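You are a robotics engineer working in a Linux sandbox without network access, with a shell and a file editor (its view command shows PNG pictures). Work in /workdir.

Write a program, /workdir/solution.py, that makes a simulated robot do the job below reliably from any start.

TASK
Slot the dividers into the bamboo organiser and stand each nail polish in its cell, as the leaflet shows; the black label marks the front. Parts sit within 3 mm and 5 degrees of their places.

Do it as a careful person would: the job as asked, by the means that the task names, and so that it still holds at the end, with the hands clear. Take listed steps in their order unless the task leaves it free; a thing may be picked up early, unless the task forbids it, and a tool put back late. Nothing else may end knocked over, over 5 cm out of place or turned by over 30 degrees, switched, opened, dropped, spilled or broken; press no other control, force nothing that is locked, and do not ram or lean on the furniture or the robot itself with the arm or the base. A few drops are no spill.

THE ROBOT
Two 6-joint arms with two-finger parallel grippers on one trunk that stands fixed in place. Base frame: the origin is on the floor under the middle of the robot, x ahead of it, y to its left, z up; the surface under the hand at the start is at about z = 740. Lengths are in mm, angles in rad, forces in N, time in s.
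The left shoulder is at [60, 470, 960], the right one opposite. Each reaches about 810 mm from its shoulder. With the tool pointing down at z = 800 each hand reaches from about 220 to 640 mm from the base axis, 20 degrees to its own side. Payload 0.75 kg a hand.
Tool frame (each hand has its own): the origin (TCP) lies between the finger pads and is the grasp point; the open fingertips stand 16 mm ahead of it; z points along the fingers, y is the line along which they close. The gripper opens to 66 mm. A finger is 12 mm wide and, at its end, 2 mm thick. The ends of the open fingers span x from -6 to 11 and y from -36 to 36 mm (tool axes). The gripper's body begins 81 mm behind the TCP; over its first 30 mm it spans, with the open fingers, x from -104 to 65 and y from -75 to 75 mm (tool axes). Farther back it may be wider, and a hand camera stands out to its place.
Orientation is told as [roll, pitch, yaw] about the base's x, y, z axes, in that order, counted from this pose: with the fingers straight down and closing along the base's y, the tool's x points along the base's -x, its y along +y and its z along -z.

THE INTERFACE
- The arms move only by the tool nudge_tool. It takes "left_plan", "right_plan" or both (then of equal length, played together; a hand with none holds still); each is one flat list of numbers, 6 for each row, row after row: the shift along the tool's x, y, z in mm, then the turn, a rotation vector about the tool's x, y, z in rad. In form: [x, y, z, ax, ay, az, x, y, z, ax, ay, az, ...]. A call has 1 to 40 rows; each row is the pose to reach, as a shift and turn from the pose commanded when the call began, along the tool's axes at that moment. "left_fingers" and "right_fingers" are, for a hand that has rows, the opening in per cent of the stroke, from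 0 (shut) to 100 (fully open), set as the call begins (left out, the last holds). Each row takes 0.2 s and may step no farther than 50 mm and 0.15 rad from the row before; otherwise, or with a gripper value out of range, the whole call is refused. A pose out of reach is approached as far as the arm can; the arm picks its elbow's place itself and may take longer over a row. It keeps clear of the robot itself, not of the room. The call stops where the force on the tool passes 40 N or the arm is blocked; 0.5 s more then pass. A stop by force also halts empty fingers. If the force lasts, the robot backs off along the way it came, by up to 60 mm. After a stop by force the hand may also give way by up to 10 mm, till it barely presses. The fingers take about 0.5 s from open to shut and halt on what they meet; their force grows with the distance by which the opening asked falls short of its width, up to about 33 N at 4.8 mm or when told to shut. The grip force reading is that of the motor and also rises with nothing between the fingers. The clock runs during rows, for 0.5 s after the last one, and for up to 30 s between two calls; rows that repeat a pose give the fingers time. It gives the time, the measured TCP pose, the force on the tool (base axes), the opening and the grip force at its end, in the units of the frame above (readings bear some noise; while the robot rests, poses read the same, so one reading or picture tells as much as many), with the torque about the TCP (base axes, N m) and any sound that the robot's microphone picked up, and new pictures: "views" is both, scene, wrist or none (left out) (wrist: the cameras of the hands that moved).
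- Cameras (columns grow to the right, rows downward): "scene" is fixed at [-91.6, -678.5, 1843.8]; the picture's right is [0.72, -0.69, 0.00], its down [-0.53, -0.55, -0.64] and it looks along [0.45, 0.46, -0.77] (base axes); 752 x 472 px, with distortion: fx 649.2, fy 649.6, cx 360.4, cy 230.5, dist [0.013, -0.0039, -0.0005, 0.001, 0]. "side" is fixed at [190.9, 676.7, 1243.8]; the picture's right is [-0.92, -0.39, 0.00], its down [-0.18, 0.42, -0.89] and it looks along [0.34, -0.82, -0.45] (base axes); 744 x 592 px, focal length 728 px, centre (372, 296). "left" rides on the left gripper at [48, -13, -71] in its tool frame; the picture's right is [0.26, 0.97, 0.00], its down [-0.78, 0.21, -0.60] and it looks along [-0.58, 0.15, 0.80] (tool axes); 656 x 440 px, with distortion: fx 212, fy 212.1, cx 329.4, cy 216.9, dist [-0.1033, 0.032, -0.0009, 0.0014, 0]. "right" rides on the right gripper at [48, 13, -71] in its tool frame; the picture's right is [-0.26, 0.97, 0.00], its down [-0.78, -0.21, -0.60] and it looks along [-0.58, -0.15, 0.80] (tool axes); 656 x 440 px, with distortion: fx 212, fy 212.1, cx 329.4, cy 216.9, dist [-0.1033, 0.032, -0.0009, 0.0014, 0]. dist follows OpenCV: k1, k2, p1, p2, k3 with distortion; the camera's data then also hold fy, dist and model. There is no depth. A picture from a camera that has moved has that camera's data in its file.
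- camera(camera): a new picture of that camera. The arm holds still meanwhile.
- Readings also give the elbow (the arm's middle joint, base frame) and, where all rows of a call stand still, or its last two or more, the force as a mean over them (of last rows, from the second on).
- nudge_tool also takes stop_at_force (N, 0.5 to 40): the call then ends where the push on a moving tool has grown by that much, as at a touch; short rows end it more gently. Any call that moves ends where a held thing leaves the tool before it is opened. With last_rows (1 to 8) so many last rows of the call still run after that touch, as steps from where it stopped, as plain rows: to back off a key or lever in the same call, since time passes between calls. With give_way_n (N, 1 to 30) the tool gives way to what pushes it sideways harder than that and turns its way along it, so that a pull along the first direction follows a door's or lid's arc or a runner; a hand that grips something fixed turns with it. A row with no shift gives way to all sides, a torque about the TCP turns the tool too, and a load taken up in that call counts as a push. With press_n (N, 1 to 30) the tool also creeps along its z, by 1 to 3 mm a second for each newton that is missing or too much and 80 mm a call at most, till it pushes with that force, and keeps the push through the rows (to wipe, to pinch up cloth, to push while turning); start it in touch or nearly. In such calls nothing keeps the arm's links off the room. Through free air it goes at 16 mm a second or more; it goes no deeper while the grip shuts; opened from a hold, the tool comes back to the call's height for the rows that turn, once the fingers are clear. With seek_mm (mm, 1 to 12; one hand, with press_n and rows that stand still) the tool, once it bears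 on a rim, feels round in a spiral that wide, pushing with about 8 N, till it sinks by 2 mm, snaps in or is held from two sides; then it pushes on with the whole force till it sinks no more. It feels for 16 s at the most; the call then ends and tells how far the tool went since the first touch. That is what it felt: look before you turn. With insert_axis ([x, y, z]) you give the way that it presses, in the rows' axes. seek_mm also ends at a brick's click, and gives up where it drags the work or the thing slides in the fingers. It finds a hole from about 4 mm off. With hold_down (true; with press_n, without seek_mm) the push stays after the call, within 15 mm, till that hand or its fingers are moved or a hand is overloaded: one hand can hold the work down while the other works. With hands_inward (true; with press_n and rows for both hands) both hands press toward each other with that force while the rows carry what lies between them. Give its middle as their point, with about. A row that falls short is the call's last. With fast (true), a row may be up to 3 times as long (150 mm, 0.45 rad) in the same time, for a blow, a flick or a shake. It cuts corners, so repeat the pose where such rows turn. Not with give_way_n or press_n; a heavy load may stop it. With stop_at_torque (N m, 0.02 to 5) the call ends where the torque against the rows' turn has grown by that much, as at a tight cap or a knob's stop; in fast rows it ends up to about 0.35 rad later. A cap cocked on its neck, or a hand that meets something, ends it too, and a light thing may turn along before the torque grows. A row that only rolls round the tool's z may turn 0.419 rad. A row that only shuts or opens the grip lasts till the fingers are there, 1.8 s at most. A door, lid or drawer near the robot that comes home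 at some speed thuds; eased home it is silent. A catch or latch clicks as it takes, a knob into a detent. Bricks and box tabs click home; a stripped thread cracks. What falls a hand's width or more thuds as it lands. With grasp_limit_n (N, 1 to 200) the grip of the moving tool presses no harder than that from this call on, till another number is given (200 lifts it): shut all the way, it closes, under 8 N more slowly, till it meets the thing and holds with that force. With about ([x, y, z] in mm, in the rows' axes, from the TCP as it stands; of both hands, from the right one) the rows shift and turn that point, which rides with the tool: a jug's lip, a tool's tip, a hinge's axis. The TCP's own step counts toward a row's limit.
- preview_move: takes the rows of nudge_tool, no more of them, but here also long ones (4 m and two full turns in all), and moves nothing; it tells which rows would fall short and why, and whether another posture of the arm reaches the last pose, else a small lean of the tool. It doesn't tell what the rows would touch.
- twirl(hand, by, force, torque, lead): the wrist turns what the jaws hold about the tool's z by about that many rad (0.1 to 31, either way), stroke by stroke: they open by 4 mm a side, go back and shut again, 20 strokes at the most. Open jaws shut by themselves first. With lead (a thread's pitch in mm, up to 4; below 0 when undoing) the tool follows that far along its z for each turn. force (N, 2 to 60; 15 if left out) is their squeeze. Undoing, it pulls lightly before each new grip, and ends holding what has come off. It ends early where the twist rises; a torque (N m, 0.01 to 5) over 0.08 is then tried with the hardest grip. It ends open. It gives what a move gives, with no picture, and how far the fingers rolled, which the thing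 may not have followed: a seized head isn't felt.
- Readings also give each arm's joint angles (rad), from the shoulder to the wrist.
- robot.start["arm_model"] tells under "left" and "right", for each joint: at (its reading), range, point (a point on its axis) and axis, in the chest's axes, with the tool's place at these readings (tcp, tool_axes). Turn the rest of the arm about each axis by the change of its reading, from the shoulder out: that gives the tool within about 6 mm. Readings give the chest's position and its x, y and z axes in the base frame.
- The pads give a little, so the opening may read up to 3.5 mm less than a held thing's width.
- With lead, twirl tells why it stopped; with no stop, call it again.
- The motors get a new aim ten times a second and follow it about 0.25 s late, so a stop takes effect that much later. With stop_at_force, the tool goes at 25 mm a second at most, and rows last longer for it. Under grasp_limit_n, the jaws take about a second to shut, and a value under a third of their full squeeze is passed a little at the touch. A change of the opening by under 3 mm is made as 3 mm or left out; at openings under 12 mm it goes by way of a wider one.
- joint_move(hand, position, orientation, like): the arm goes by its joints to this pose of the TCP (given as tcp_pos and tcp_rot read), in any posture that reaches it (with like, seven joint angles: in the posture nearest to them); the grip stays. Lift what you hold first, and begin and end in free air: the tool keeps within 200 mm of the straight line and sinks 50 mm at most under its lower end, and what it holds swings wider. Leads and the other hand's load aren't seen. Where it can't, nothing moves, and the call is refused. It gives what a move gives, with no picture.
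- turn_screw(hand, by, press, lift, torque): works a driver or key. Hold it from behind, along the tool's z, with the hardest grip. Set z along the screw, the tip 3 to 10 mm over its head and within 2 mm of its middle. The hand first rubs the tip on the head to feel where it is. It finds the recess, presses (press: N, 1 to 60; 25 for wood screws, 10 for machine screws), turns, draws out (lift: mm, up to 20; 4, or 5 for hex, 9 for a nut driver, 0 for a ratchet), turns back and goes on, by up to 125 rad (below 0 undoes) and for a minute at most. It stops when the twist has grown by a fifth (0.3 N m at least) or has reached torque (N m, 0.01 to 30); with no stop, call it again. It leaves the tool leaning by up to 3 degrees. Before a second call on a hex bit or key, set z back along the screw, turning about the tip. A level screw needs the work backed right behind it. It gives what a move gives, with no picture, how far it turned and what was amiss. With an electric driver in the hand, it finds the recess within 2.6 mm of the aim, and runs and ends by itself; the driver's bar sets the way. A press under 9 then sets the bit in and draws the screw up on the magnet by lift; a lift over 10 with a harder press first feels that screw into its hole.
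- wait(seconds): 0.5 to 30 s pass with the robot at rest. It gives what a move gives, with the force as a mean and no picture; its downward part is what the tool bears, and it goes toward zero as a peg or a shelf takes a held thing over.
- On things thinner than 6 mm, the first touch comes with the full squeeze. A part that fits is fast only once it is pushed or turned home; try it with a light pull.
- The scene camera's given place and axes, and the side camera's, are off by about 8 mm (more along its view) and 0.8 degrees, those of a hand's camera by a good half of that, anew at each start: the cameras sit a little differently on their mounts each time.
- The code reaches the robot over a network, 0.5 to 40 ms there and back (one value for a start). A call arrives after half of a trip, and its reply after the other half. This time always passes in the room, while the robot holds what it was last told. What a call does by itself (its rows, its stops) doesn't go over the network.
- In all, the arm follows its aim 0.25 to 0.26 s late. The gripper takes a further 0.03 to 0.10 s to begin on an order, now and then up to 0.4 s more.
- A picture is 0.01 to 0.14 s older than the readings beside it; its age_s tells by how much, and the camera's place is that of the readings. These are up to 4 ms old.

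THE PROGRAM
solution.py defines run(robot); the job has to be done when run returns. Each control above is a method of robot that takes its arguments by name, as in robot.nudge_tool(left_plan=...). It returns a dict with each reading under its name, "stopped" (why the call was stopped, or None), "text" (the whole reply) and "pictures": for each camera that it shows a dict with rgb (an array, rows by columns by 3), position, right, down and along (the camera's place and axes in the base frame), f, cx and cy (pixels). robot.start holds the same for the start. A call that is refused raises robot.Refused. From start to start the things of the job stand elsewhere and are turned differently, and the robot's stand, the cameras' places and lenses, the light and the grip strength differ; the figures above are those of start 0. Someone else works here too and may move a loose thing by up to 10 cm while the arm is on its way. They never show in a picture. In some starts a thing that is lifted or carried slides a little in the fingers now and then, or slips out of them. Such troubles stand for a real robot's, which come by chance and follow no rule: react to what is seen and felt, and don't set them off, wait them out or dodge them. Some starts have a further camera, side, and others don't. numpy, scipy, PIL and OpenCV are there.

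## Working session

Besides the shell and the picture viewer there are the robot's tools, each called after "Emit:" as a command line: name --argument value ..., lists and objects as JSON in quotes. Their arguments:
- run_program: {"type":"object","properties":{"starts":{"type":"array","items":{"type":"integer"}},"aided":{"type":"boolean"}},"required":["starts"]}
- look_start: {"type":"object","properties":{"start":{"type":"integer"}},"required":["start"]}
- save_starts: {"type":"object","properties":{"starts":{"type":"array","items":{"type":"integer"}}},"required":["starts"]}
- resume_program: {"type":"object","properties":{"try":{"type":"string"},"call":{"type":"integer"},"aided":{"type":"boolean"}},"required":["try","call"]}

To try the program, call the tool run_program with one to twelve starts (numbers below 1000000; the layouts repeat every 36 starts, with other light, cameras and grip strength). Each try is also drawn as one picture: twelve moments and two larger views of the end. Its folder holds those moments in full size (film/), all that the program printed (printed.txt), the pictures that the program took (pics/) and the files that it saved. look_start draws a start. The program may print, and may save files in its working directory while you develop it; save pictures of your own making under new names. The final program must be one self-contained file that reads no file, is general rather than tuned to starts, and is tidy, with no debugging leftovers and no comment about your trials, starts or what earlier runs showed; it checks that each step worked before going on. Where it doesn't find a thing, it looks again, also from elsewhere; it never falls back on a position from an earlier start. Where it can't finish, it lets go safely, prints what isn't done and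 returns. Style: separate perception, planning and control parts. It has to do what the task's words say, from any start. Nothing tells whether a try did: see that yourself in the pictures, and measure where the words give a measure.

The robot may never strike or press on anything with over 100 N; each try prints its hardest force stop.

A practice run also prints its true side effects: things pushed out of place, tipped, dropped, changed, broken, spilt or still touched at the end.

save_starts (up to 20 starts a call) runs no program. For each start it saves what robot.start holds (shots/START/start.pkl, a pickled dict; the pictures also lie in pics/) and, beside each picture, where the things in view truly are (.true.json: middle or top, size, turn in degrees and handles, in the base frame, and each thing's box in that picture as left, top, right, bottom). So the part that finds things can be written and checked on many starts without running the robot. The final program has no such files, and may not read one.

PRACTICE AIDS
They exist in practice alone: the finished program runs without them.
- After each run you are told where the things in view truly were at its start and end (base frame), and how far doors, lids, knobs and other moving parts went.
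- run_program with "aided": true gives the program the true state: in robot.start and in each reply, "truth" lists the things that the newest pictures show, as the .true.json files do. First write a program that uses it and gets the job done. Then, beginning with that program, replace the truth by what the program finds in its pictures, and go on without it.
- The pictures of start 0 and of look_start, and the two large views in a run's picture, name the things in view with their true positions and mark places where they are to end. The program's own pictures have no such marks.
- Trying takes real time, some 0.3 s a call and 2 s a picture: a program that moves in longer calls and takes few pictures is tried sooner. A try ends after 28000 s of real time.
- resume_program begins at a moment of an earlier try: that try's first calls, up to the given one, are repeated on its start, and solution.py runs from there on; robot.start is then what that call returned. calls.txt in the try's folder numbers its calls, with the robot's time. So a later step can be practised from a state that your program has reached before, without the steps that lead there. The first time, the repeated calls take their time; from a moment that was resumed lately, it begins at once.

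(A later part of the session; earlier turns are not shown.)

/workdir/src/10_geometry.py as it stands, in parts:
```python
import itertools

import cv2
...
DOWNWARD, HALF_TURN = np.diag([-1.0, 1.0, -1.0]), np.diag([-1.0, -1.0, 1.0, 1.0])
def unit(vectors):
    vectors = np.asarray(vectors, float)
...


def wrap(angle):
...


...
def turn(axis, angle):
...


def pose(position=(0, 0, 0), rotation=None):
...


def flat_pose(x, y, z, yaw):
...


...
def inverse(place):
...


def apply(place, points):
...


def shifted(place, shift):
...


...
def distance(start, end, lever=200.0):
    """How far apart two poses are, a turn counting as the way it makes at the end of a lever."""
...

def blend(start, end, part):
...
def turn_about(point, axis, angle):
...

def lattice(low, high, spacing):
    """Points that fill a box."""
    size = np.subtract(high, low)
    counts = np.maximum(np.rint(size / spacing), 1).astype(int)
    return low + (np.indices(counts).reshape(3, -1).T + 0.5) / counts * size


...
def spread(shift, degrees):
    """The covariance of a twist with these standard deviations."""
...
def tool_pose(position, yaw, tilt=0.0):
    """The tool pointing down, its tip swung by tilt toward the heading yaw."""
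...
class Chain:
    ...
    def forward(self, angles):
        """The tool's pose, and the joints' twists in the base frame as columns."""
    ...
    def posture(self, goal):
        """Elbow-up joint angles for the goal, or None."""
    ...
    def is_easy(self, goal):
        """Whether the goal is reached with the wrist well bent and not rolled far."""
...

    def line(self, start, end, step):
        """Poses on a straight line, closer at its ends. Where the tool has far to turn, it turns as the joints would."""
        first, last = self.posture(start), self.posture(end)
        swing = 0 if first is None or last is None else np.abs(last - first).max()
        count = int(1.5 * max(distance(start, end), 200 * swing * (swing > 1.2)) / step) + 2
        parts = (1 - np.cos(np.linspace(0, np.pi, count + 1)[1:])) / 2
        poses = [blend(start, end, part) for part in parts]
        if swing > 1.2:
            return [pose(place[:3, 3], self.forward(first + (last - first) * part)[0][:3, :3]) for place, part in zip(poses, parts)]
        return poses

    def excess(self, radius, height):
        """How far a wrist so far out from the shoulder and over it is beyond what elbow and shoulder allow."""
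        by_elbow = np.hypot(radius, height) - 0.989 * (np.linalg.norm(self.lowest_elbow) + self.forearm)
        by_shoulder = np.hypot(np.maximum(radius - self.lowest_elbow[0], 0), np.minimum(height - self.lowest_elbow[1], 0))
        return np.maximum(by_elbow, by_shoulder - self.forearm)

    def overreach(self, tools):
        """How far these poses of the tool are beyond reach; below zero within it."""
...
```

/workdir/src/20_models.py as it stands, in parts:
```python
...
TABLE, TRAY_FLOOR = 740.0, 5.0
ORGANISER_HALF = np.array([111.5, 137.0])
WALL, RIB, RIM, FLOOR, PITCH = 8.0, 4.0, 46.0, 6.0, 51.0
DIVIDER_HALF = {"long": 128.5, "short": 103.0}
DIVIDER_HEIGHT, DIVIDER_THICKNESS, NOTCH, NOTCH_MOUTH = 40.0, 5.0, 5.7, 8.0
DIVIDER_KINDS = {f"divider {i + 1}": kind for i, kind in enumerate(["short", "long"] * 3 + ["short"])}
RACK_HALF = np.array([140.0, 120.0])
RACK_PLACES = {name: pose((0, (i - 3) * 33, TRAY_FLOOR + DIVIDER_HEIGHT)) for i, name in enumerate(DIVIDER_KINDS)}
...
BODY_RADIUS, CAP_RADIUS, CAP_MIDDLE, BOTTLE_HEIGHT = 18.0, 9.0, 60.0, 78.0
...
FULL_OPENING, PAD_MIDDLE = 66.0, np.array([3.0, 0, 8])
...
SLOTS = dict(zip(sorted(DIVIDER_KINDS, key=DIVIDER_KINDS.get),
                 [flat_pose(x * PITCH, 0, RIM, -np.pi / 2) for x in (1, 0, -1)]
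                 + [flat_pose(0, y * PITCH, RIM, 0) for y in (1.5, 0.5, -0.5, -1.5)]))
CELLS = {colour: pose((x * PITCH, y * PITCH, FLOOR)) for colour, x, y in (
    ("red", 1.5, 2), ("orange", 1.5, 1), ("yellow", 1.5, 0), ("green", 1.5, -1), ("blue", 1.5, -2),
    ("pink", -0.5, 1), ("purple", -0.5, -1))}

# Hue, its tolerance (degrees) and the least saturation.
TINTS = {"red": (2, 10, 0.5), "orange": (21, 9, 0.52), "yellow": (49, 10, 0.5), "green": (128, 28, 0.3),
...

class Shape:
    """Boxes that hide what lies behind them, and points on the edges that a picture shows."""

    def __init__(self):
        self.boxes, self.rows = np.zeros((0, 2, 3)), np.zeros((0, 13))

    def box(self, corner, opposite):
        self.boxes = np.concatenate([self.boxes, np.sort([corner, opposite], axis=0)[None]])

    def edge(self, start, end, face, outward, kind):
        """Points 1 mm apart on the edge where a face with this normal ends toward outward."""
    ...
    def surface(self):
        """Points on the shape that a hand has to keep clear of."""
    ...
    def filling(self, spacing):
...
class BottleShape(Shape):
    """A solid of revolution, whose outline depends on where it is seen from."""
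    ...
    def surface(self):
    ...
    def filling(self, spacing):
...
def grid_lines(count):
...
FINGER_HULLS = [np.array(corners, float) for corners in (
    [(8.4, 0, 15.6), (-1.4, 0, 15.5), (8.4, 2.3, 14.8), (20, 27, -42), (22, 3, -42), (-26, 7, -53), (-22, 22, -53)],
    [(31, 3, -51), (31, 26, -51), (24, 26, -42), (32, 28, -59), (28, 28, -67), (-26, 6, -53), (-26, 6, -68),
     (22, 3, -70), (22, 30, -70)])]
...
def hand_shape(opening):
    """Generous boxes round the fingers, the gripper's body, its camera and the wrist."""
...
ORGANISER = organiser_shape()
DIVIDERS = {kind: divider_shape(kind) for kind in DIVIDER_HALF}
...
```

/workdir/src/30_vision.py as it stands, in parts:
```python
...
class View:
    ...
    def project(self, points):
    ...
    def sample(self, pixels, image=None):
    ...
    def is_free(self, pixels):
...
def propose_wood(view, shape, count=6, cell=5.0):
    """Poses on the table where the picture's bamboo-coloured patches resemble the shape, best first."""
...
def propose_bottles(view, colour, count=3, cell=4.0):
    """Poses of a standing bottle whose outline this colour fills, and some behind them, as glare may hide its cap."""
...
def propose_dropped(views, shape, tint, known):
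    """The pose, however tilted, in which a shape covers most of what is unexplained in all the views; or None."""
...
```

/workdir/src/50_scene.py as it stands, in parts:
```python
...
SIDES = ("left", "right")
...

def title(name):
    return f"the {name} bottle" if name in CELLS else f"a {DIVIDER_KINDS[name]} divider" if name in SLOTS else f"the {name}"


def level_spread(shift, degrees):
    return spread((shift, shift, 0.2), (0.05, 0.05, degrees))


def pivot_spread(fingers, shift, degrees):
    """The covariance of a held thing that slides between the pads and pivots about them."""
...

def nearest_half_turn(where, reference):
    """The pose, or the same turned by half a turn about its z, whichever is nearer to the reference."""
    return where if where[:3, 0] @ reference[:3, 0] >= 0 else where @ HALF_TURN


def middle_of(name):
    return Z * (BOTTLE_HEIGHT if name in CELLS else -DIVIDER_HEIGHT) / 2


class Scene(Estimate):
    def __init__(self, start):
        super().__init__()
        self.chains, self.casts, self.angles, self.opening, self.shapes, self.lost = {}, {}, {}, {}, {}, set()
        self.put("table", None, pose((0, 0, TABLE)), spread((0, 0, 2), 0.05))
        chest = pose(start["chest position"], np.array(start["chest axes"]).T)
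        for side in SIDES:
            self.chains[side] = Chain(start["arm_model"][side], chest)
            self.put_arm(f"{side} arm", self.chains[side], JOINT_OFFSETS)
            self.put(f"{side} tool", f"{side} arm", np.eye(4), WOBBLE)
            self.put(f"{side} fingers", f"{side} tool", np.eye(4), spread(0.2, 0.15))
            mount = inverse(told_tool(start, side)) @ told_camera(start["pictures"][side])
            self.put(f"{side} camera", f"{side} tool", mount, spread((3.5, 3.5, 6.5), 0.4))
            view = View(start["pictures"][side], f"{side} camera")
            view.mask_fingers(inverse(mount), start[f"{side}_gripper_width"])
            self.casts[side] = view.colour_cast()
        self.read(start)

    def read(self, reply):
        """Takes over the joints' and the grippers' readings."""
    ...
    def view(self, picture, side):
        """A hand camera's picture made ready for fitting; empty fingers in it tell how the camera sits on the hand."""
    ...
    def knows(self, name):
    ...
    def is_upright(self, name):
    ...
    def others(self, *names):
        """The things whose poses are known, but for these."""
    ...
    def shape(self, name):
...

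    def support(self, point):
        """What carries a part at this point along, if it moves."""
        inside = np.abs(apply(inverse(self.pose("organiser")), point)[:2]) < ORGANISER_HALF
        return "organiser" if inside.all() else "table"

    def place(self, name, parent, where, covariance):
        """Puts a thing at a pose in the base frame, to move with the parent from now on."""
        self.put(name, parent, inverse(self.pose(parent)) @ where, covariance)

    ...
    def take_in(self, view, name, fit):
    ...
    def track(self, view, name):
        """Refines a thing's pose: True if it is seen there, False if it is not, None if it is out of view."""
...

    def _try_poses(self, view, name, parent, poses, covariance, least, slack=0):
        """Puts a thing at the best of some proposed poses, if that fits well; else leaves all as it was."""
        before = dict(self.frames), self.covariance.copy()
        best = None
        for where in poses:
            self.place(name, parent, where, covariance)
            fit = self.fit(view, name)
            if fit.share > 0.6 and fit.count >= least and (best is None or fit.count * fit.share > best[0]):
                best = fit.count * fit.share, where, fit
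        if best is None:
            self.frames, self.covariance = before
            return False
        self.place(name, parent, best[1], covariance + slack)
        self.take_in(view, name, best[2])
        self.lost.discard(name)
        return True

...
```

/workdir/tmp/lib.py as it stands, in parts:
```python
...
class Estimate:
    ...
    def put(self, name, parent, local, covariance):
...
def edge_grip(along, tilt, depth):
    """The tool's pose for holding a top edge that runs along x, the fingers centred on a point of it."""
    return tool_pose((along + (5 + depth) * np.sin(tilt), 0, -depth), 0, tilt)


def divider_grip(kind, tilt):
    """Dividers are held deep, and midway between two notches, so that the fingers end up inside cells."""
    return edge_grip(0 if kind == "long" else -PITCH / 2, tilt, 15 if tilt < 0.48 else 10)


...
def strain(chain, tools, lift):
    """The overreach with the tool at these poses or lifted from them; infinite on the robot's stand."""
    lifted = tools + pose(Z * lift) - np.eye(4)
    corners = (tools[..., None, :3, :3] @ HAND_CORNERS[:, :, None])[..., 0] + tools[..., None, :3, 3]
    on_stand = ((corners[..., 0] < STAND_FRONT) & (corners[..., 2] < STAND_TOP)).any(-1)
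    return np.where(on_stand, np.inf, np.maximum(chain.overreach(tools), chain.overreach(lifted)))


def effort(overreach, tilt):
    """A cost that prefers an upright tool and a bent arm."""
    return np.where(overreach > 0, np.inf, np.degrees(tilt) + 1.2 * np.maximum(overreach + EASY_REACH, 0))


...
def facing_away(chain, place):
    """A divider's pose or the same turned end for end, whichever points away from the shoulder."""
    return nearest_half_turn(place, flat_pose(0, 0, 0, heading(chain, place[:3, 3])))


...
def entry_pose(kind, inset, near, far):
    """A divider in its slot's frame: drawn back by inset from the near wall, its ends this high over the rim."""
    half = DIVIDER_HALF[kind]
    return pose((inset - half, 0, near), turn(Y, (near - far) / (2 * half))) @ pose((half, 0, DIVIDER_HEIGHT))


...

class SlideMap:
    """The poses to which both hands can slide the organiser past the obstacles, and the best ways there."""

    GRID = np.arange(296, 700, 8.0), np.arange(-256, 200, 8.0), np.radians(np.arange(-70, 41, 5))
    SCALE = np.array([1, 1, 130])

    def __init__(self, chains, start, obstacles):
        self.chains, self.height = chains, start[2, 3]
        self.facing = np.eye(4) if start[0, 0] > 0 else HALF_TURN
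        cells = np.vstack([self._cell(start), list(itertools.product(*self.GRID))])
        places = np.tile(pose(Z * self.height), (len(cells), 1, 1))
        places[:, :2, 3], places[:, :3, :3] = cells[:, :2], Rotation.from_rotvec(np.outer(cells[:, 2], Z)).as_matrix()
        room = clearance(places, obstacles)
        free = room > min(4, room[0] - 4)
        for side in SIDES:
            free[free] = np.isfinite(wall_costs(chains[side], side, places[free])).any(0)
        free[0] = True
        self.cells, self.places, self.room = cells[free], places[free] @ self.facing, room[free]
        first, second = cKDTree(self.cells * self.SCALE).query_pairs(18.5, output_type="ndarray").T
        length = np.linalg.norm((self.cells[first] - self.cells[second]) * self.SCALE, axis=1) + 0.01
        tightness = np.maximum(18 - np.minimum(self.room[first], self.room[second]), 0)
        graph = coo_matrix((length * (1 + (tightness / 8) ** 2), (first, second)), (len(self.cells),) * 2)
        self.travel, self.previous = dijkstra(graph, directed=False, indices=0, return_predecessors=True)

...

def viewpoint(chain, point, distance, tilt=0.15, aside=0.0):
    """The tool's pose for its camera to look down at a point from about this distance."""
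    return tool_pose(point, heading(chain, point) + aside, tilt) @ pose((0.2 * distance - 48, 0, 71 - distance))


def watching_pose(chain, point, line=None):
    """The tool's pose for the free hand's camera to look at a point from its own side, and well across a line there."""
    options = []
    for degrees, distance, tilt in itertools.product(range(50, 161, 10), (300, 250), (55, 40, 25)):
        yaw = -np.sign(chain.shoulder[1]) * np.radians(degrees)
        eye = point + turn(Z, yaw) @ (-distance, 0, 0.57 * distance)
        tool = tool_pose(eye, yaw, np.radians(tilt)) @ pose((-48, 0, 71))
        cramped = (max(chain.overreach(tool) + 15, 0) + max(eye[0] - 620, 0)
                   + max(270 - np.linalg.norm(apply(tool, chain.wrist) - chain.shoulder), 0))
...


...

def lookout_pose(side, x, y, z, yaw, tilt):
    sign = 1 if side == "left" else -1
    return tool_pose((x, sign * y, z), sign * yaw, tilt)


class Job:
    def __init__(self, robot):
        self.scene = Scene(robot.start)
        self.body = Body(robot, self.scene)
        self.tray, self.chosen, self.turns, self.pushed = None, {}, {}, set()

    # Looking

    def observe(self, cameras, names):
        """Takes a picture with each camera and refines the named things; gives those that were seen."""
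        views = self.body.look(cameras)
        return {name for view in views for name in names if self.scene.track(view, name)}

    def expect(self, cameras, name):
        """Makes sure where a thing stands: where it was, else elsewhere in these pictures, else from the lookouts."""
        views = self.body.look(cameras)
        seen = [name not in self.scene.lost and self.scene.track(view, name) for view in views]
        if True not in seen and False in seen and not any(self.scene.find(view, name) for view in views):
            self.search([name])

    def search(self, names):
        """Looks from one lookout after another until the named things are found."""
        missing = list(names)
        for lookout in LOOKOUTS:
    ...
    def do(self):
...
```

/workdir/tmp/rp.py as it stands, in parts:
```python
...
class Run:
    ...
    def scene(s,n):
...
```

View /workdir/tmp/a.png

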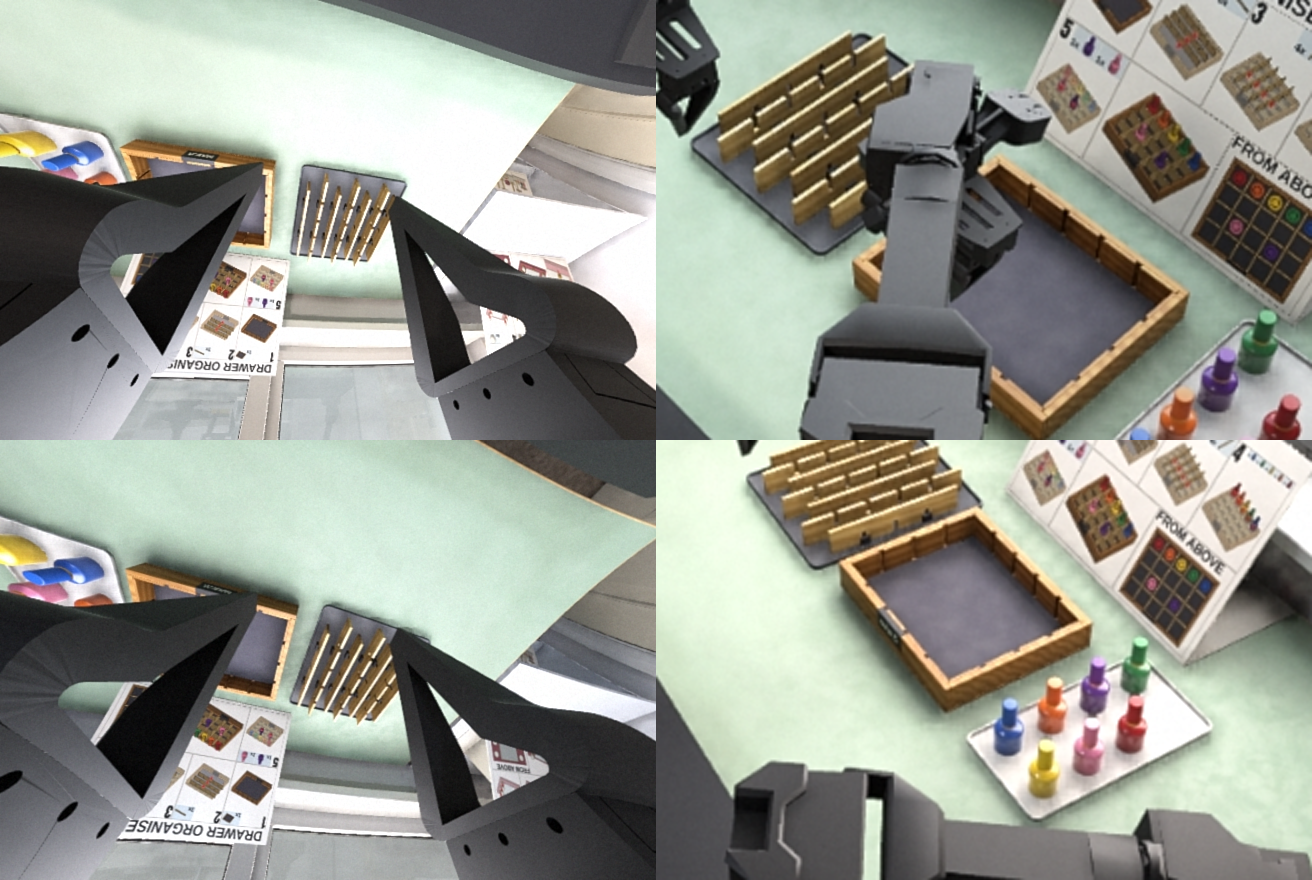

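```bash
cd /workdir && grep -l " level" runs/02*/dbg.txt
python - <<'E'
p='src/10_geometry.py'; s=open(p).read()
s=s.replace("import itertools\n","import collections\nimport itertools\n",1)
a=s.index('    def line(self'); b=s.index('    def excess(')
s=s[:a]+'''    def line(self, start, end, step):
        """Poses on a straight line, closer at its ends. Where turning evenly would wring the wrist, they turn as the joints do."""
        def parts(length):
            return (1 - np.cos(np.linspace(0, np.pi, int(1.5 * length / step) + 3)[1:])) / 2

        poses = [blend(start, end, part) for part in parts(distance(start, end))]
        first, last = self.posture(start), self.posture(end)
        swing = 0 if first is None or last is None else np.abs(last - first).max()
        if swing < 1.2 or all(map(self.is_easy, poses)) and np.abs(np.diff([first, *map(self.posture, poses)], axis=0)).max() < 0.5:
            return poses
        return [pose(blend(start, end, part)[:3, 3], self.forward(first + (last - first) * part)[0][:3, :3])
                for part in parts(max(distance(start, end), 200 * swing))]

'''+s[b:]
open(p,'w').write(s)

p='src/50_scene.py'; s=open(p).read()
a=s.index('    def support(self'); b=s.index('    def place(self')
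s=s[:a]+'''    def outline(self, name):
        """The rectangle that a thing covers on the table."""
        if name == "rack":
            return rectangle(self.pose(name), RACK_HALF)
        points = apply(self.pose(name), self.shapes[name].surface())[:, :2]
        return cv2.boxPoints(cv2.minAreaRect(points.astype(np.float32))).astype(float)

    def support(self, name, where):
        """What carries a thing at this pose along, if it moves."""
        for holder, half in (("organiser", ORGANISER_HALF), ("rack", RACK_HALF)) if name in PARTS else ():
            if holder in self.frames and (np.abs(apply(inverse(self.pose(holder)) @ where, middle_of(name))[:2]) < half).all():
                return holder
        return "table"

'''+s[b:]
a=s.index('    def _try_poses(')
s=s[:a]+'''    def locate(self, views, name):
        """Like track, for several pictures; but the organiser and the rack are also searched for in them."""
        seen = [self.track(view, name) for view in views]
        if True in seen or False not in seen:
            return True in seen or None
        return name not in PARTS and any(self.find(view, name) for view in views)

    def find(self, view, name, suspected=None):
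        """Searches a picture for a thing and puts it at the guess that fits best; if none does, all stays as it was."""
        new, before = not self.knows(name), (dict(self.frames), dict(self.shapes), self.covariance.copy())
        if new:
            self._introduce(name)
        best = None
        for where, covariance in self._guesses(view, name, new) + self._variants(name, suspected):
            self.place(name, self.support(name, where), where, covariance)
            fit = self.fit(view, name)
            if fit.share > 0.6 and fit.count >= (15 if name in CELLS else 30 if name in SLOTS else 80):
                best = max(best or (0,), (fit.count * fit.share, where, covariance, fit), key=lambda option: option[0])
        if best is None:
            self.frames, self.shapes, self.covariance = before
            return False
        _, where, covariance, fit = best
        slack = 0 if name in SLOTS else spread((60, 60, 0), (0, 0, 0 if name in CELLS else 20))
        self.place(name, self.support(name, where), where, covariance + slack * (where[2, 2] > 0.999))
        self.take_in(view, name, fit)
        self.lost.discard(name)
        return True

    def _introduce(self, name):
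        self.put(name, "table", np.eye(4), np.zeros((6, 6)))
        if name == "rack":
            for divider, kind in DIVIDER_KINDS.items():
                self.put(divider, "rack", RACK_PLACES[divider], spread((0.7, 0.4, 0.2), (0.5, 0.1, 0.2)))
                self.shapes[divider] = DIVIDERS[kind]
        else:
            self.shapes[name] = BottleShape(name) if name in CELLS else ORGANISER

    def _guesses(self, view, name, new):
        """Poses, with covariances, at which a thing may stand upright: a divider does so in its lane or its slot."""
        if name in SLOTS:
            return [(self.pose("rack") @ RACK_PLACES[name], spread((12, 0.7, 1), (1, 1, 0.5))),
                    (self.pose("organiser") @ SLOTS[name], spread((2, 1.5, 10), (1, 4, 0.7)))]
        if name in CELLS:
            taken = [self.pose(other) for other in self.others(name) if other in CELLS]
            return [(where, spread((10, 10, 2), (0.3, 0.3, 0))) for where in propose_bottles(view, name)
                    if all(distance(where, other, 0) > 28 for other in taken)]
        last = self.pose(name)
        return [(nearest_half_turn(where, last), level_spread(14, 5)) for where in propose_wood(view, self.shape(name))
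                if new or name == "organiser" or distance(where, last, 0) < 140]

    @staticmethod
    def _variants(name, where):
        """Poses, with covariances, that a rough pose of a part may stand for."""
        if where is None:
            return []
        if name in SLOTS:
            return [(where @ turn_about(middle_of(name), X, angle), spread((5, 3, 3), (9, 1.5, 1.5))) for angle in (0, np.pi)]
        upright = pose(apply(where, middle_of(name)) - middle_of(name)), spread((5, 5, 3), (0.3, 0.3, 0))
        return [upright] * int(where[2, 2] > 0.9) + [(where, spread(4, (7, 7, 0)))]

    def suspect(self, views, name):
        """Where, by pictures from several sides, a lost part seems to stand or lie; or None."""
        known = np.vstack([apply(self.pose(other), self.shapes[other].filling(3.0)) for other in self.others(name)])
        return propose_dropped(views, self.shapes[name], name if name in CELLS else "bamboo", known)

    def label_side(self, view):
        """1 if by this picture the label is on the organiser's front wall, -1 if on its back wall; 0 if it cannot tell."""
        place = self.pose("organiser", view.camera)
        eye = inverse(place)[:3, 3]
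        side = -int(np.sign(eye[0]))
        wall = -side * ORGANISER_HALF[0] * X
        pixels = view.project(apply(place, [[wall + (0, way * y, z) for way in (-1, 1) for y in stretch for z in (24, 30, 36)]
                                            for stretch in ((4, 11, 18), (48, 56, 64))]))
        if -side * unit(eye - wall)[0] < 0.3 or not view.is_free(pixels).all():
            return 0
        middle, beside = np.median(view.sample(pixels) @ (1, 0, -1), axis=1)
        return 0 if beside < 10 else side if middle < 0.5 * beside else -side
'''
s=s.replace('''def nearest_half_turn(where, reference):
    """The pose, or the same turned by half a turn about its z, whichever is nearer to the reference."""
    return where if where[:3, 0] @ reference[:3, 0] >= 0 else where @ HALF_TURN


def middle_of(name):
    return Z * (BOTTLE_HEIGHT if name in CELLS else -DIVIDER_HEIGHT) / 2


''','')
s=s.replace('''def title(name):
    return f"the {name} bottle" if name in CELLS else f"a {DIVIDER_KINDS[name]} divider" if name in SLOTS else f"the {name}"


''','')
open(p,'w').write(s)

p='src/10_geometry.py'; s=open(p).read()
s=s.replace('''def lattice(''','''def nearest_half_turn(place, reference):
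    """The pose, or the same turned by half a turn about its z, whichever is nearer to the reference."""
    return place if place[:3, 0] @ reference[:3, 0] >= 0 else place @ HALF_TURN


def rectangle(place, half):
    return apply(place, [(x * half[0], y * half[1], 0) for x, y in ((1, 1), (-1, 1), (-1, -1), (1, -1))])[:, :2]


def lattice(''',1)
open(p,'w').write(s)

p='src/20_models.py'; s=open(p).read()
s=s.replace('''    ("pink", -0.5, 1), ("purple", -0.5, -1))}
''','''    ("pink", -0.5, 1), ("purple", -0.5, -1))}
PARTS = {**SLOTS, **CELLS}
''')
s=s.replace('''class Shape:''','''def title(name):
    return f"the {name} bottle" if name in CELLS else f"{DIVIDER_KINDS[name]} {name}" if name in SLOTS else f"the {name}"


def middle_of(name):
    return Z * (BOTTLE_HEIGHT if name in CELLS else -DIVIDER_HEIGHT) / 2


class Shape:''',1)
open(p,'w').write(s)
E
cat > src/60_planning.py <<'E'
# --------------------------------------------------------------------------------------------------
# Planning, part 1: grips. A part is best taken so that it can go straight to its place. One that has
# fallen is taken as it can be, and set down where it can be taken better.
# --------------------------------------------------------------------------------------------------

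Grip = collections.namedtuple("Grip", "tool opening width")

TILTS = np.radians([10, 15, 20, 25, 30, 34, 38, 42])
DIVIDER_TILTS = TILTS[:6]
TURNS = np.array([flat_pose(0, 0, 0, angle) for angle in np.radians(np.arange(0, 360, 10))])
TURNING_COSTS = 30 * np.minimum(np.abs(wrap(np.radians(np.arange(0, 360, 10)))), 0.5)
EASY_REACH, DETOUR = 18.0, 90.0
DIVIDER_LIFT, BOTTLE_LIFT = 62.0, BOTTLE_HEIGHT + 20
STAND_FRONT, STAND_TOP = 188.0, 845.0
HAND_CORNERS = np.array([(x, side * y, z) for x, y, z in ((67, 28, -71), (40, 75, -81), (-40, 75, -81), (-115, 25, -95))
                         for side in (-1, 1)], float)
WALL_OPENING, DIVIDER_OPENING, EDGE_OPENING, BOTTLE_OPENING, BOTTLE_RELEASE = 38.0, 20.0, 56.0, 44.0, 32.0


def heading(chain, points):
    return np.arctan2(points[..., 1] - chain.shoulder[1], points[..., 0] - chain.shoulder[0])


def askew(chain, tools):
    """How far the tool is turned from facing away from the shoulder."""
    return np.abs(wrap(np.arctan2(-tools[..., 0, 1], tools[..., 1, 1]) - heading(chain, tools[..., :3, 3])))


def tilt_of(held):
    """The tool's tilt when it holds an upright part at this pose in the part's frame."""
    return np.arctan2(-held[..., 2, 0], -held[..., 2, 2])


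def backed(tool, way):
    """The tool drawn back, as nearly upward as can be without moving its fingers sideways."""
    return shifted(tool, way * unit(Z - tool[:3, 1] * tool[2, 1]))


def strain(chain, tools, lift):
    """The overreach with the tool at these poses or lifted from them; infinite on the robot's stand."""
    lifted = tools + pose(Z * lift) - np.eye(4)
    corners = (tools[..., None, :3, :3] @ HAND_CORNERS[:, :, None])[..., 0] + tools[..., None, :3, 3]
    on_stand = ((corners[..., 0] < STAND_FRONT) & (corners[..., 2] < STAND_TOP)).any(-1)
    return np.where(on_stand, np.inf, np.maximum(chain.overreach(tools), chain.overreach(lifted)))


def effort(overreach, tilt=0.0):
    """A cost that prefers an upright tool and a bent arm."""
    return np.where(overreach > 0, np.inf, np.degrees(np.abs(tilt)) + 1.2 * np.maximum(overreach + EASY_REACH, 0))


def crowding(grip, obstacles):
    """A cost of how deep some points lie in the hand, with 3 mm to spare, as its fingers open or shut."""
    local = apply(inverse(grip.tool), obstacles)
    boxes = np.vstack([hand_shape(opening).boxes for opening in np.linspace(grip.width, grip.opening, 3)])
    local = local[(np.abs(local[:, 1]) < 81) & (np.abs(local[:, 0] + 26) < 100) & (local[:, 2] < 21)][:, None]
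    depth = np.minimum(local - boxes[:, 0], boxes[:, 1] - local).min(-1).max(initial=-3) + 3
    return 5 * depth + 3 * max(depth - 5, 0) ** 2


def lowest_point(grip):
    """The height of the open fingers' lowest point, or of the hand's less some room to spare."""
    fingers = np.vstack([(hull + Y * grip.opening / 2) * (1, side, 1) for hull in FINGER_HULLS for side in (-1, 1)])
    return min(apply(grip.tool, fingers)[:, 2].min(), apply(grip.tool, HAND_CORNERS)[:, 2].min() - 20)


def cheapest(chain, options, obstacles, floor):
    """Of some (cost, grip) pairs, the grip that is best when crowding is counted in; or None."""
    least, best = np.inf, None
    for cost, grip in sorted(options, key=lambda option: option[0]):
        if cost >= least:
            break
        if lowest_point(grip) > floor:
            cost += crowding(grip, obstacles)
            if cost < least and chain.is_easy(grip.tool):
                least, best = cost, grip
    return best


def top_grip(along, tilt, depth):
    """The tool's pose for holding a top edge that runs along x, the fingers centred on a point of it."""
    return tool_pose((along + (5 + depth) * np.sin(tilt), 0, -depth), 0, tilt)


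def best_hold(kind, tilt):
    """Dividers are held deep, and midway between two notches, so that the fingers end up inside cells."""
    return (0 if kind == "long" else -PITCH / 2), tilt, (15 if tilt < 0.48 else 10)


def serves(kind, held):
    """Whether a divider that is held so can go into its slot, the fingers passing those that it crosses."""
    tilt = tilt_of(held)
    along = np.abs(held[..., 0, 3] - (5 - held[..., 2, 3]) * np.sin(tilt))
    placed = along < PITCH + 5 if kind == "long" else np.abs(along - PITCH / 2) < 9
    return placed & (held[..., 1, 1] > 0.9) & (tilt > -0.05) & (tilt < 0.65)


def facing_away(chain, place):
    """A divider's pose or the same turned end for end, whichever points away from the shoulder."""
    return nearest_half_turn(place, flat_pose(0, 0, 0, heading(chain, place[:3, 3])))


def face_grips(chain, kind, place, slot):
    """Grips on a divider's faces, with their costs. The shutting fingers right a leaning one about its bottom edge."""
    end, holds, costs = DIVIDER_HALF[kind] - 10, [], []
    for along, tilt, depth in itertools.product(np.unique(np.clip(grid_lines(21) / 2, -end, end)),
                                                (-0.26, 0, *DIVIDER_TILTS, 0.8), (15, 10, 5)):
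        best_along, _, deepest = best_hold(kind, tilt)
        if depth <= deepest:
            holds.append(top_grip(along, tilt, depth))
            costs.append(abs(along - best_along) / 2 + 3 * (deepest - depth) + 200 * max(0.1 - tilt, 0))
    holds, lean = np.array(holds), np.arctan2(place[2, 1], place[2, 2])
    in_slot = np.where(serves(kind, holds), strain(chain, slot @ holds, DIVIDER_LIFT), np.inf)
    for hand_lean, facing in itertools.product(np.radians([0, 15, 30, 45]), (np.eye(4), HALF_TURN)):
        if -0.13 < abs(lean) - hand_lean < 0.86:
            slant = lean - np.copysign(hand_lean, lean)
            tools = place @ turn_about(-Z * DIVIDER_HEIGHT, X, -slant) @ pose(-10 * np.sin(slant) * Y) @ facing @ holds
            here = strain(chain, tools, DIVIDER_LIFT)
            efforts = np.minimum(effort(np.maximum(here, in_slot), tilt_of(holds)), DETOUR + effort(here, tilt_of(holds)))
            for tool, cost in zip(tools, costs + efforts + 6 * askew(chain, tools) + 40 * abs(slant) + 20 * hand_lean):
                yield cost, Grip(tool, DIVIDER_OPENING + 62 * abs(np.sin(slant)), DIVIDER_THICKNESS)


def edge_grips(chain, kind, place):
    """Grips across the long edges of a divider that lies about flat, with their costs."""
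    flat = place @ pose(-Z * DIVIDER_HEIGHT / 2, turn(X, -np.copysign(np.pi / 2, place[2, 1])))
    alongs = grid_lines(3 if kind == "long" else 4)
    for facing, along, tilt in itertools.product((np.eye(4), HALF_TURN), alongs, np.radians(np.arange(-24, 37, 12))):
        tool = flat @ facing @ tool_pose((along, 0, 5 * abs(np.sin(tilt)) - 3.5), 0, tilt) @ pose((-3.5, 0, -15.6))
        if flat[2, 2] > 0.8:
            cost = 2 * DETOUR + effort(strain(chain, tool, DIVIDER_LIFT), tilt) + abs(along) / 2 + 6 * askew(chain, tool)
            yield cost, Grip(tool, EDGE_OPENING, DIVIDER_HEIGHT)


def entry_pose(kind, inset, near, far):
    """A divider in its slot's frame: drawn back by inset from the near wall, its ends this high over the rim."""
    half = DIVIDER_HALF[kind]
    return pose((inset - half, 0, near), turn(Y, (near - far) / (2 * half))) @ pose((half, 0, DIVIDER_HEIGHT))


def cap_grip(tilt, yaw=0.0, cap=Z * CAP_MIDDLE):
    """The tool's pose with the pads on the middle of a bottle's cap."""
    return tool_pose(cap, yaw, tilt) @ pose(-PAD_MIDDLE)


def cell_costs(chain, tools, obstacles):
    """The cost of standing a bottle in its cell with the tool at each of these poses."""
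    costs = effort(strain(chain, tools, BOTTLE_LIFT)) + np.where(askew(chain, tools) < 1.2, 6 * askew(chain, tools), np.inf)
    for index in np.flatnonzero(np.isfinite(costs)):
        costs[index] += crowding(Grip(tools[index], BOTTLE_RELEASE, 2 * CAP_RADIUS), obstacles)
    return costs


def standing_grips(chain, place, cell, obstacles):
    """Grips on a standing bottle, with their costs; the best ones let it stand in its cell turned as it is now."""
    for tilt in (*TILTS[2:], 0.9, 1.05, 1.2):
        tools, in_cell = place @ TURNS @ cap_grip(tilt), cell_costs(chain, cell @ TURNS @ cap_grip(tilt), obstacles)
        costs = effort(strain(chain, tools, BOTTLE_LIFT), tilt) + 6 * askew(chain, tools)
        for index, (tool, cost) in enumerate(zip(tools, costs)):
            onward = (in_cell + np.roll(TURNING_COSTS, index)).min() if tilt <= TILTS[-1] else np.inf
            yield cost + min(onward, DETOUR), Grip(tool, BOTTLE_OPENING, 2 * CAP_RADIUS)


def lying_grips(chain, place):
    """Grips on a fallen bottle's cap, with their costs; the best ones let the hand stand it up."""
    for half_turns, tilt in itertools.product((0, 1), np.radians(np.arange(-50, 66, 5))):
        tool = cap_grip(tilt, np.arctan2(place[1, 2], place[0, 2]) + half_turns * np.pi, apply(place, Z * CAP_MIDDLE))
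        upright = tilt_of(inverse(place) @ tool)
        if abs(upright) < 2.0:
            cost = effort(strain(chain, tool, BOTTLE_LIFT), tilt / 2) + 6 * askew(chain, tool) + 40 * abs(upright - 0.2)
            yield cost + DETOUR * (not -0.9 < upright < 1.3), Grip(tool, BOTTLE_OPENING, 2 * CAP_RADIUS)


def plan_grip(scene, chain, name):
    """The best grip on a part, however it stands or lies; or None."""
    place, goal, obstacles = scene.pose(name), scene.pose("organiser") @ PARTS[name], scene.obstacles(name)
    if name in SLOTS:
        kind = DIVIDER_KINDS[name]
        options = [*face_grips(chain, kind, place, facing_away(chain, goal)), *edge_grips(chain, kind, place)]
    else:
        options = standing_grips(chain, place, goal, obstacles) if scene.is_upright(name) else lying_grips(chain, place)
    floor = min(TABLE + FLOOR + 1, apply(place, scene.shapes[name].surface())[:, 2].min() - 2.5)
    return cheapest(chain, options, obstacles, floor)


def plan_turn(scene, chain, colour):
    """The turn with which the held bottle is best stood in its cell, or None if it is not held fit for that."""
    held = scene.pose("right tool", colour)
    costs = TURNING_COSTS + cell_costs(chain, scene.pose("organiser") @ CELLS[colour] @ TURNS @ held, scene.obstacles(colour))
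    return TURNS[costs.argmin()] if costs.min() < DETOUR and -0.2 < tilt_of(held) < 0.95 else None


def clearance(places, half, outlines):
    """The gap between a rectangle at each of these poses and the nearest of some convex outlines or the stand."""
    local = np.c_[rectangle(np.eye(4), half), np.zeros(4), np.ones(4)]
    corners = (places[..., None, :2, :] @ local[:, :, None])[..., 0]
    gaps = [corners[..., 0].min(-1) - STAND_FRONT + 22]
    for outline in outlines:
        normals = np.broadcast_to(unit((np.roll(outline, 1, 0) - outline)[:, ::-1] * (1, -1)), places.shape[:-2] + outline.shape)
        axes = np.concatenate([places[..., :2, :2], np.swapaxes(normals, -1, -2)], -1)
        own, other = corners @ axes, outline @ axes
        gaps.append(np.maximum(own.min(-2) - other.max(-2), other.min(-2) - own.max(-2)).max(-1))
    return np.min(gaps, axis=0)


def table_rests(chain, name, held, points, outlines):
    """Poses of a held part on free spots of the table, with their costs: upright, else lying, else as it hangs."""
    span = np.vstack(outlines)[:, 1]
    spots = np.array([flat_pose(x, y, TABLE, heading(chain, np.array([x, y])) + yaw) for x in range(280, 500, 35)
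                      for y in np.arange(span.min() - 70, span.max() + 70, 35) for yaw in np.linspace(-1.2, 1.2, 7)])
    room = clearance(spots, (40 if name in CELLS else DIVIDER_HALF[DIVIDER_KINDS[name]], 40), outlines)
    spots, room = spots[room > 15], room[room > 15]
    costs = np.abs(np.linalg.norm(spots[:, :2, 3] - chain.shoulder[:2], axis=1) - 380) / 10 + np.maximum(50 - room, 0) / 2
    tilts = {0.2: 3 * DETOUR, tilt_of(held): 0} if abs(held[2, 1]) < 0.5 else {0.0: 3 * DETOUR}
    if name in CELLS:
        tilts[tilt_of(held) - np.copysign(np.pi / 2, tilt_of(held))] = 2 * DETOUR
    for tilt, extra in tilts.items():
        place = tool_pose((0, 0, 0), 0, tilt) @ inverse(held)
        place = shifted(place, -np.r_[apply(place, middle_of(name))[:2], apply(place, points)[:, 2].min()])
        yield from zip(costs + extra, spots @ place)


def rim_rest(organiser, held):
    """A divider held by its edges, laid flat across the organiser so that a finger can get under its top edge."""
    up = -np.sign(held[1, 2]) * Z
    lying = pose((0, 97, RIM + DIVIDER_THICKNESS / 2), np.array([np.cross(up, Y), up, Y]).T)
    return nearest_half_turn(organiser, np.eye(4)) @ lying


def plan_rest(scene, side, outlines):
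    """The pose at which to set the held part down, or None."""
    chain, name, width = scene.chains[side], scene.held(side), scene.opening[side]
    held = scene.pose(f"{side} tool", name)
    rests = list(table_rests(chain, name, held, scene.shapes[name].surface(), outlines))
    if name in SLOTS and width > DIVIDER_HEIGHT / 2:
        rests.append((0, rim_rest(scene.pose("organiser"), held)))
    tools = np.array([place @ held for _, place in rests]).reshape(-1, 4, 4)
    costs = [cost for cost, _ in rests] + effort(strain(chain, tools, DIVIDER_LIFT)) + 6 * askew(chain, tools)
    grip = cheapest(chain, [(cost, Grip(tool, width + 16, width)) for cost, tool in zip(costs, tools)], scene.obstacles(name), TABLE - 3)
    return None if grip is None else grip.tool @ inverse(held)
E
cat > src/65_places.py <<'E'
# --------------------------------------------------------------------------------------------------
# Planning, part 2: where the organiser has to stand for the left hand to reach all its slots and the
# right hand all its cells, how it gets there, and where the cameras look from.
# --------------------------------------------------------------------------------------------------

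MOST_EFFORT = 48.0
LOOKOUTS = ((500, 230, 1030, 0.0, 0.2), (540, 340, 990, -0.3, 0.1), (350, 170, 1000, -0.2, 0.5), (330, 180, 1030, 0.0, 0.0),
            (380, 420, 1030, 0.3, 0.1))


def wall_grips(side):
    """The tool's poses, in the organiser's frame, for holding either side wall; the least tilted first."""
    return [facing @ pose((0, (1 if side == "left" else -1) * (ORGANISER_HALF[1] - 6), RIM)) @ top_grip(x, tilt, 4)
            for tilt in TILTS for x in (-0.5 * PITCH, 0.5 * PITCH, -1.5 * PITCH) for facing in (np.eye(4), HALF_TURN)]


def wall_costs(chain, side, places):
    """The effort of each wall grip (first axis) with the organiser at each pose."""
    costs = []
    for grip in wall_grips(side):
        tools = places @ grip
        outward = np.where(tools[..., 0, 0] < 0, 0, np.inf)
        costs.append(effort(strain(chain, tools, 30), tilt_of(grip)) + outward)
    return np.array(costs)


def plan_wall_grips(chains, path):
    """A grip for each hand that serves for as much of the path as can be, and how many poses that is."""
    costs = {side: np.maximum.accumulate(wall_costs(chains[side], side, path), axis=1) for side in SIDES}
    count = min(np.isfinite(costs[side]).sum(1).max() for side in SIDES)
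    return {side: wall_grips(side)[costs[side][:, count - 1].argmin()] for side in SIDES}, count


def divider_strain(chain, places, kind, tilt):
    """The strain of holding a divider at these poses, with the tool facing away from the shoulder."""
    away = ((places[..., :2, 3] - chain.shoulder[:2]) * places[..., :2, 0]).sum(-1) >= 0
    return strain(chain, np.where(away[..., None, None], places, places @ HALF_TURN) @ top_grip(*best_hold(kind, tilt)), DIVIDER_LIFT)


def bottle_strain(chain, feet, tilt):
    """The strain of holding a bottle at these feet, or carrying it over them, with the tool facing away from the shoulder."""
    out, _, up = apply(cap_grip(tilt), chain.wrist)
    radius = np.linalg.norm(feet[..., :2] - chain.shoulder[:2], axis=-1) + out
    return np.maximum(*[chain.excess(radius, feet[..., 2] + lift + up - chain.shoulder[2]) for lift in (0, BOTTLE_LIFT)])


def stage_efforts(chains, places, stage):
    """The least effort of putting in each part of a stage (first axis) with the organiser at each pose."""
    if stage == "bottles":
        strains = [[bottle_strain(chains["right"], (places @ cell)[..., :3, 3], tilt) for tilt in TILTS] for cell in CELLS.values()]
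    else:
        strains = [[divider_strain(chains["left"], places @ slot, stage, tilt) for tilt in DIVIDER_TILTS]
                   for name, slot in SLOTS.items() if DIVIDER_KINDS[name] == stage]
    return np.array([np.min([effort(s, tilt) for s, tilt in zip(by_tilt, TILTS)], axis=0) for by_tilt in strains])


E
python - <<'E'
old=open('/workdir/tmp/src_023/60_planning.py').read()
cur=old[old.index('class SlideMap:'):old.index('def viewpoint(') if 'def viewpoint(' in old else old.index('def watching_pose(')]
cur=cur.replace("room = clearance(places, obstacles)","room = clearance(places, ORGANISER_HALF, outlines)").replace("def __init__(self, chains, start, obstacles):","def __init__(self, chains, start, outlines):").replace("past the obstacles","past some outlines")
cur+='''def lookout_pose(side, x, y, z, yaw, tilt):
    sign = 1 if side == "left" else -1
    return tool_pose((x, sign * y, z), sign * yaw, tilt)


def viewpoints(chain, point):
    """Poses of the tool for its camera to look down at a point from the left, from the right and from straight behind."""
    yaw, found = heading(chain, point), []
    for roll in (-0.4, 0.4, 0.0):
        tools = (turn_about(point, turn(Z, yaw) @ X, roll) @ tool_pose(point, yaw, tilt) @ pose((10, 0, -220))
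                 for tilt in (0.2, 0.05, 0.4, -0.15, 0.6, 0.8))
        found += itertools.islice((tool for tool in tools if chain.overreach(tool) < -10 and chain.is_easy(tool)), 1)
    return found


def watching_pose(chain, point, line=None):
    """The tool's pose for the free hand's camera to look at a point from its own side, and well across a line there; or None."""
    options = []
    for degrees, away, tilt in itertools.product(range(50, 161, 10), (300, 250), (55, 40, 25)):
        yaw = -np.sign(chain.shoulder[1]) * np.radians(degrees)
        eye = point + turn(Z, yaw) @ (-away, 0, 0.57 * away)
        tool = tool_pose(eye, yaw, np.radians(tilt)) @ pose((-48, 0, 71))
        cramped = (max(chain.overreach(tool) + 15, 0) + max(eye[0] - 620, 0)
                   + max(270 - np.linalg.norm(apply(tool, chain.wrist) - chain.shoulder), 0))
        lengthwise = 0 if line is None else max(0.64 - abs(line @ turn(Z, yaw) @ Y), 0)
        options.append((abs(degrees - 110) / 10 - away / 25 - tilt / 10 + cramped + 40 * lengthwise, tool))
    return next((tool for _, tool in sorted(options, key=lambda option: option[0]) if chain.posture(tool) is not None), None)
'''
open('/workdir/src/65_places.py','a').write(cur)
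E
sed -n 50,105p src/65_places.py
```

```text
        strains = [[bottle_strain(chains["right"], (places @ cell)[..., :3, 3], tilt) for tilt in TILTS] for cell in CELLS.values()]
    else:
        strains = [[divider_strain(chains["left"], places @ slot, stage, tilt) for tilt in DIVIDER_TILTS]
                   for name, slot in SLOTS.items() if DIVIDER_KINDS[name] == stage]
    return np.array([np.min([effort(s, tilt) for s, tilt in zip(by_tilt, TILTS)], axis=0) for by_tilt in strains])


class SlideMap:
    """The poses to which both hands can slide the organiser past some outlines, and the best ways there."""

    GRID = np.arange(296, 700, 8.0), np.arange(-256, 200, 8.0), np.radians(np.arange(-70, 41, 5))
    SCALE = np.array([1, 1, 130])

    def __init__(self, chains, start, outlines):
        self.chains, self.height = chains, start[2, 3]
        self.facing = np.eye(4) if start[0, 0] > 0 else HALF_TURN
        cells = np.vstack([self._cell(start), list(itertools.product(*self.GRID))])
        places = np.tile(pose(Z * self.height), (len(cells), 1, 1))
        places[:, :2, 3], places[:, :3, :3] = cells[:, :2], Rotation.from_rotvec(np.outer(cells[:, 2], Z)).as_matrix()
        room = clearance(places, ORGANISER_HALF, outlines)
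        free = room > min(4, room[0] - 4)
        for side in SIDES:
            free[free] = np.isfinite(wall_costs(chains[side], side, places[free])).any(0)
        free[0] = True
        self.cells, self.places, self.room = cells[free], places[free] @ self.facing, room[free]
        first, second = cKDTree(self.cells * self.SCALE).query_pairs(18.5, output_type="ndarray").T
        length = np.linalg.norm((self.cells[first] - self.cells[second]) * self.SCALE, axis=1) + 0.01
        tightness = np.maximum(18 - np.minimum(self.room[first], self.room[second]), 0)
        graph = coo_matrix((length * (1 + (tightness / 8) ** 2), (first, second)), (len(self.cells),) * 2)
        self.travel, self.previous = dijkstra(graph, directed=False, indices=0, return_predecessors=True)

    def _cell(self, place):
        return np.r_[place[:2, 3], yaw_of(place @ self.facing)]

    def path(self, goal):
        """Poses from the start to the goal, or as near to it as the organiser gets."""
        misses = np.linalg.norm((self.cells - self._cell(goal)) * self.SCALE, axis=1)
        index = np.where(np.isfinite(self.travel), misses, np.inf).argmin()
        cells = [self._cell(goal)] if misses[index] < 12 else []
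        while index >= 0:
            cells.insert(0, self.cells[index])
            index = self.previous[index]
        cells = np.array(cells)
        for _ in range(3):
            cells[1:-1] = (cells[:-2] + cells[1:-1] + cells[2:]) / 3
        return np.array([flat_pose(x, y, self.height, yaw) @ self.facing for x, y, yaw in cells])

    def workplace(self, stages):
        """The pose that suits the first stage and as many after it as can be, or None."""
        usable = np.isfinite(self.travel) & (self.room > 7)
        places = self.places[usable]
        travel = (self.travel[usable] / 25 + np.maximum(15 - self.room[usable], 0)
                  + 5 * np.abs(self.cells[usable, 2] - self.cells[0, 2]))
        by_stage = [stage_efforts(self.chains, places, stage) for stage in stages]
        for count in range(len(stages), 0, -1):
            efforts = np.concatenate(by_stage[:count])
```

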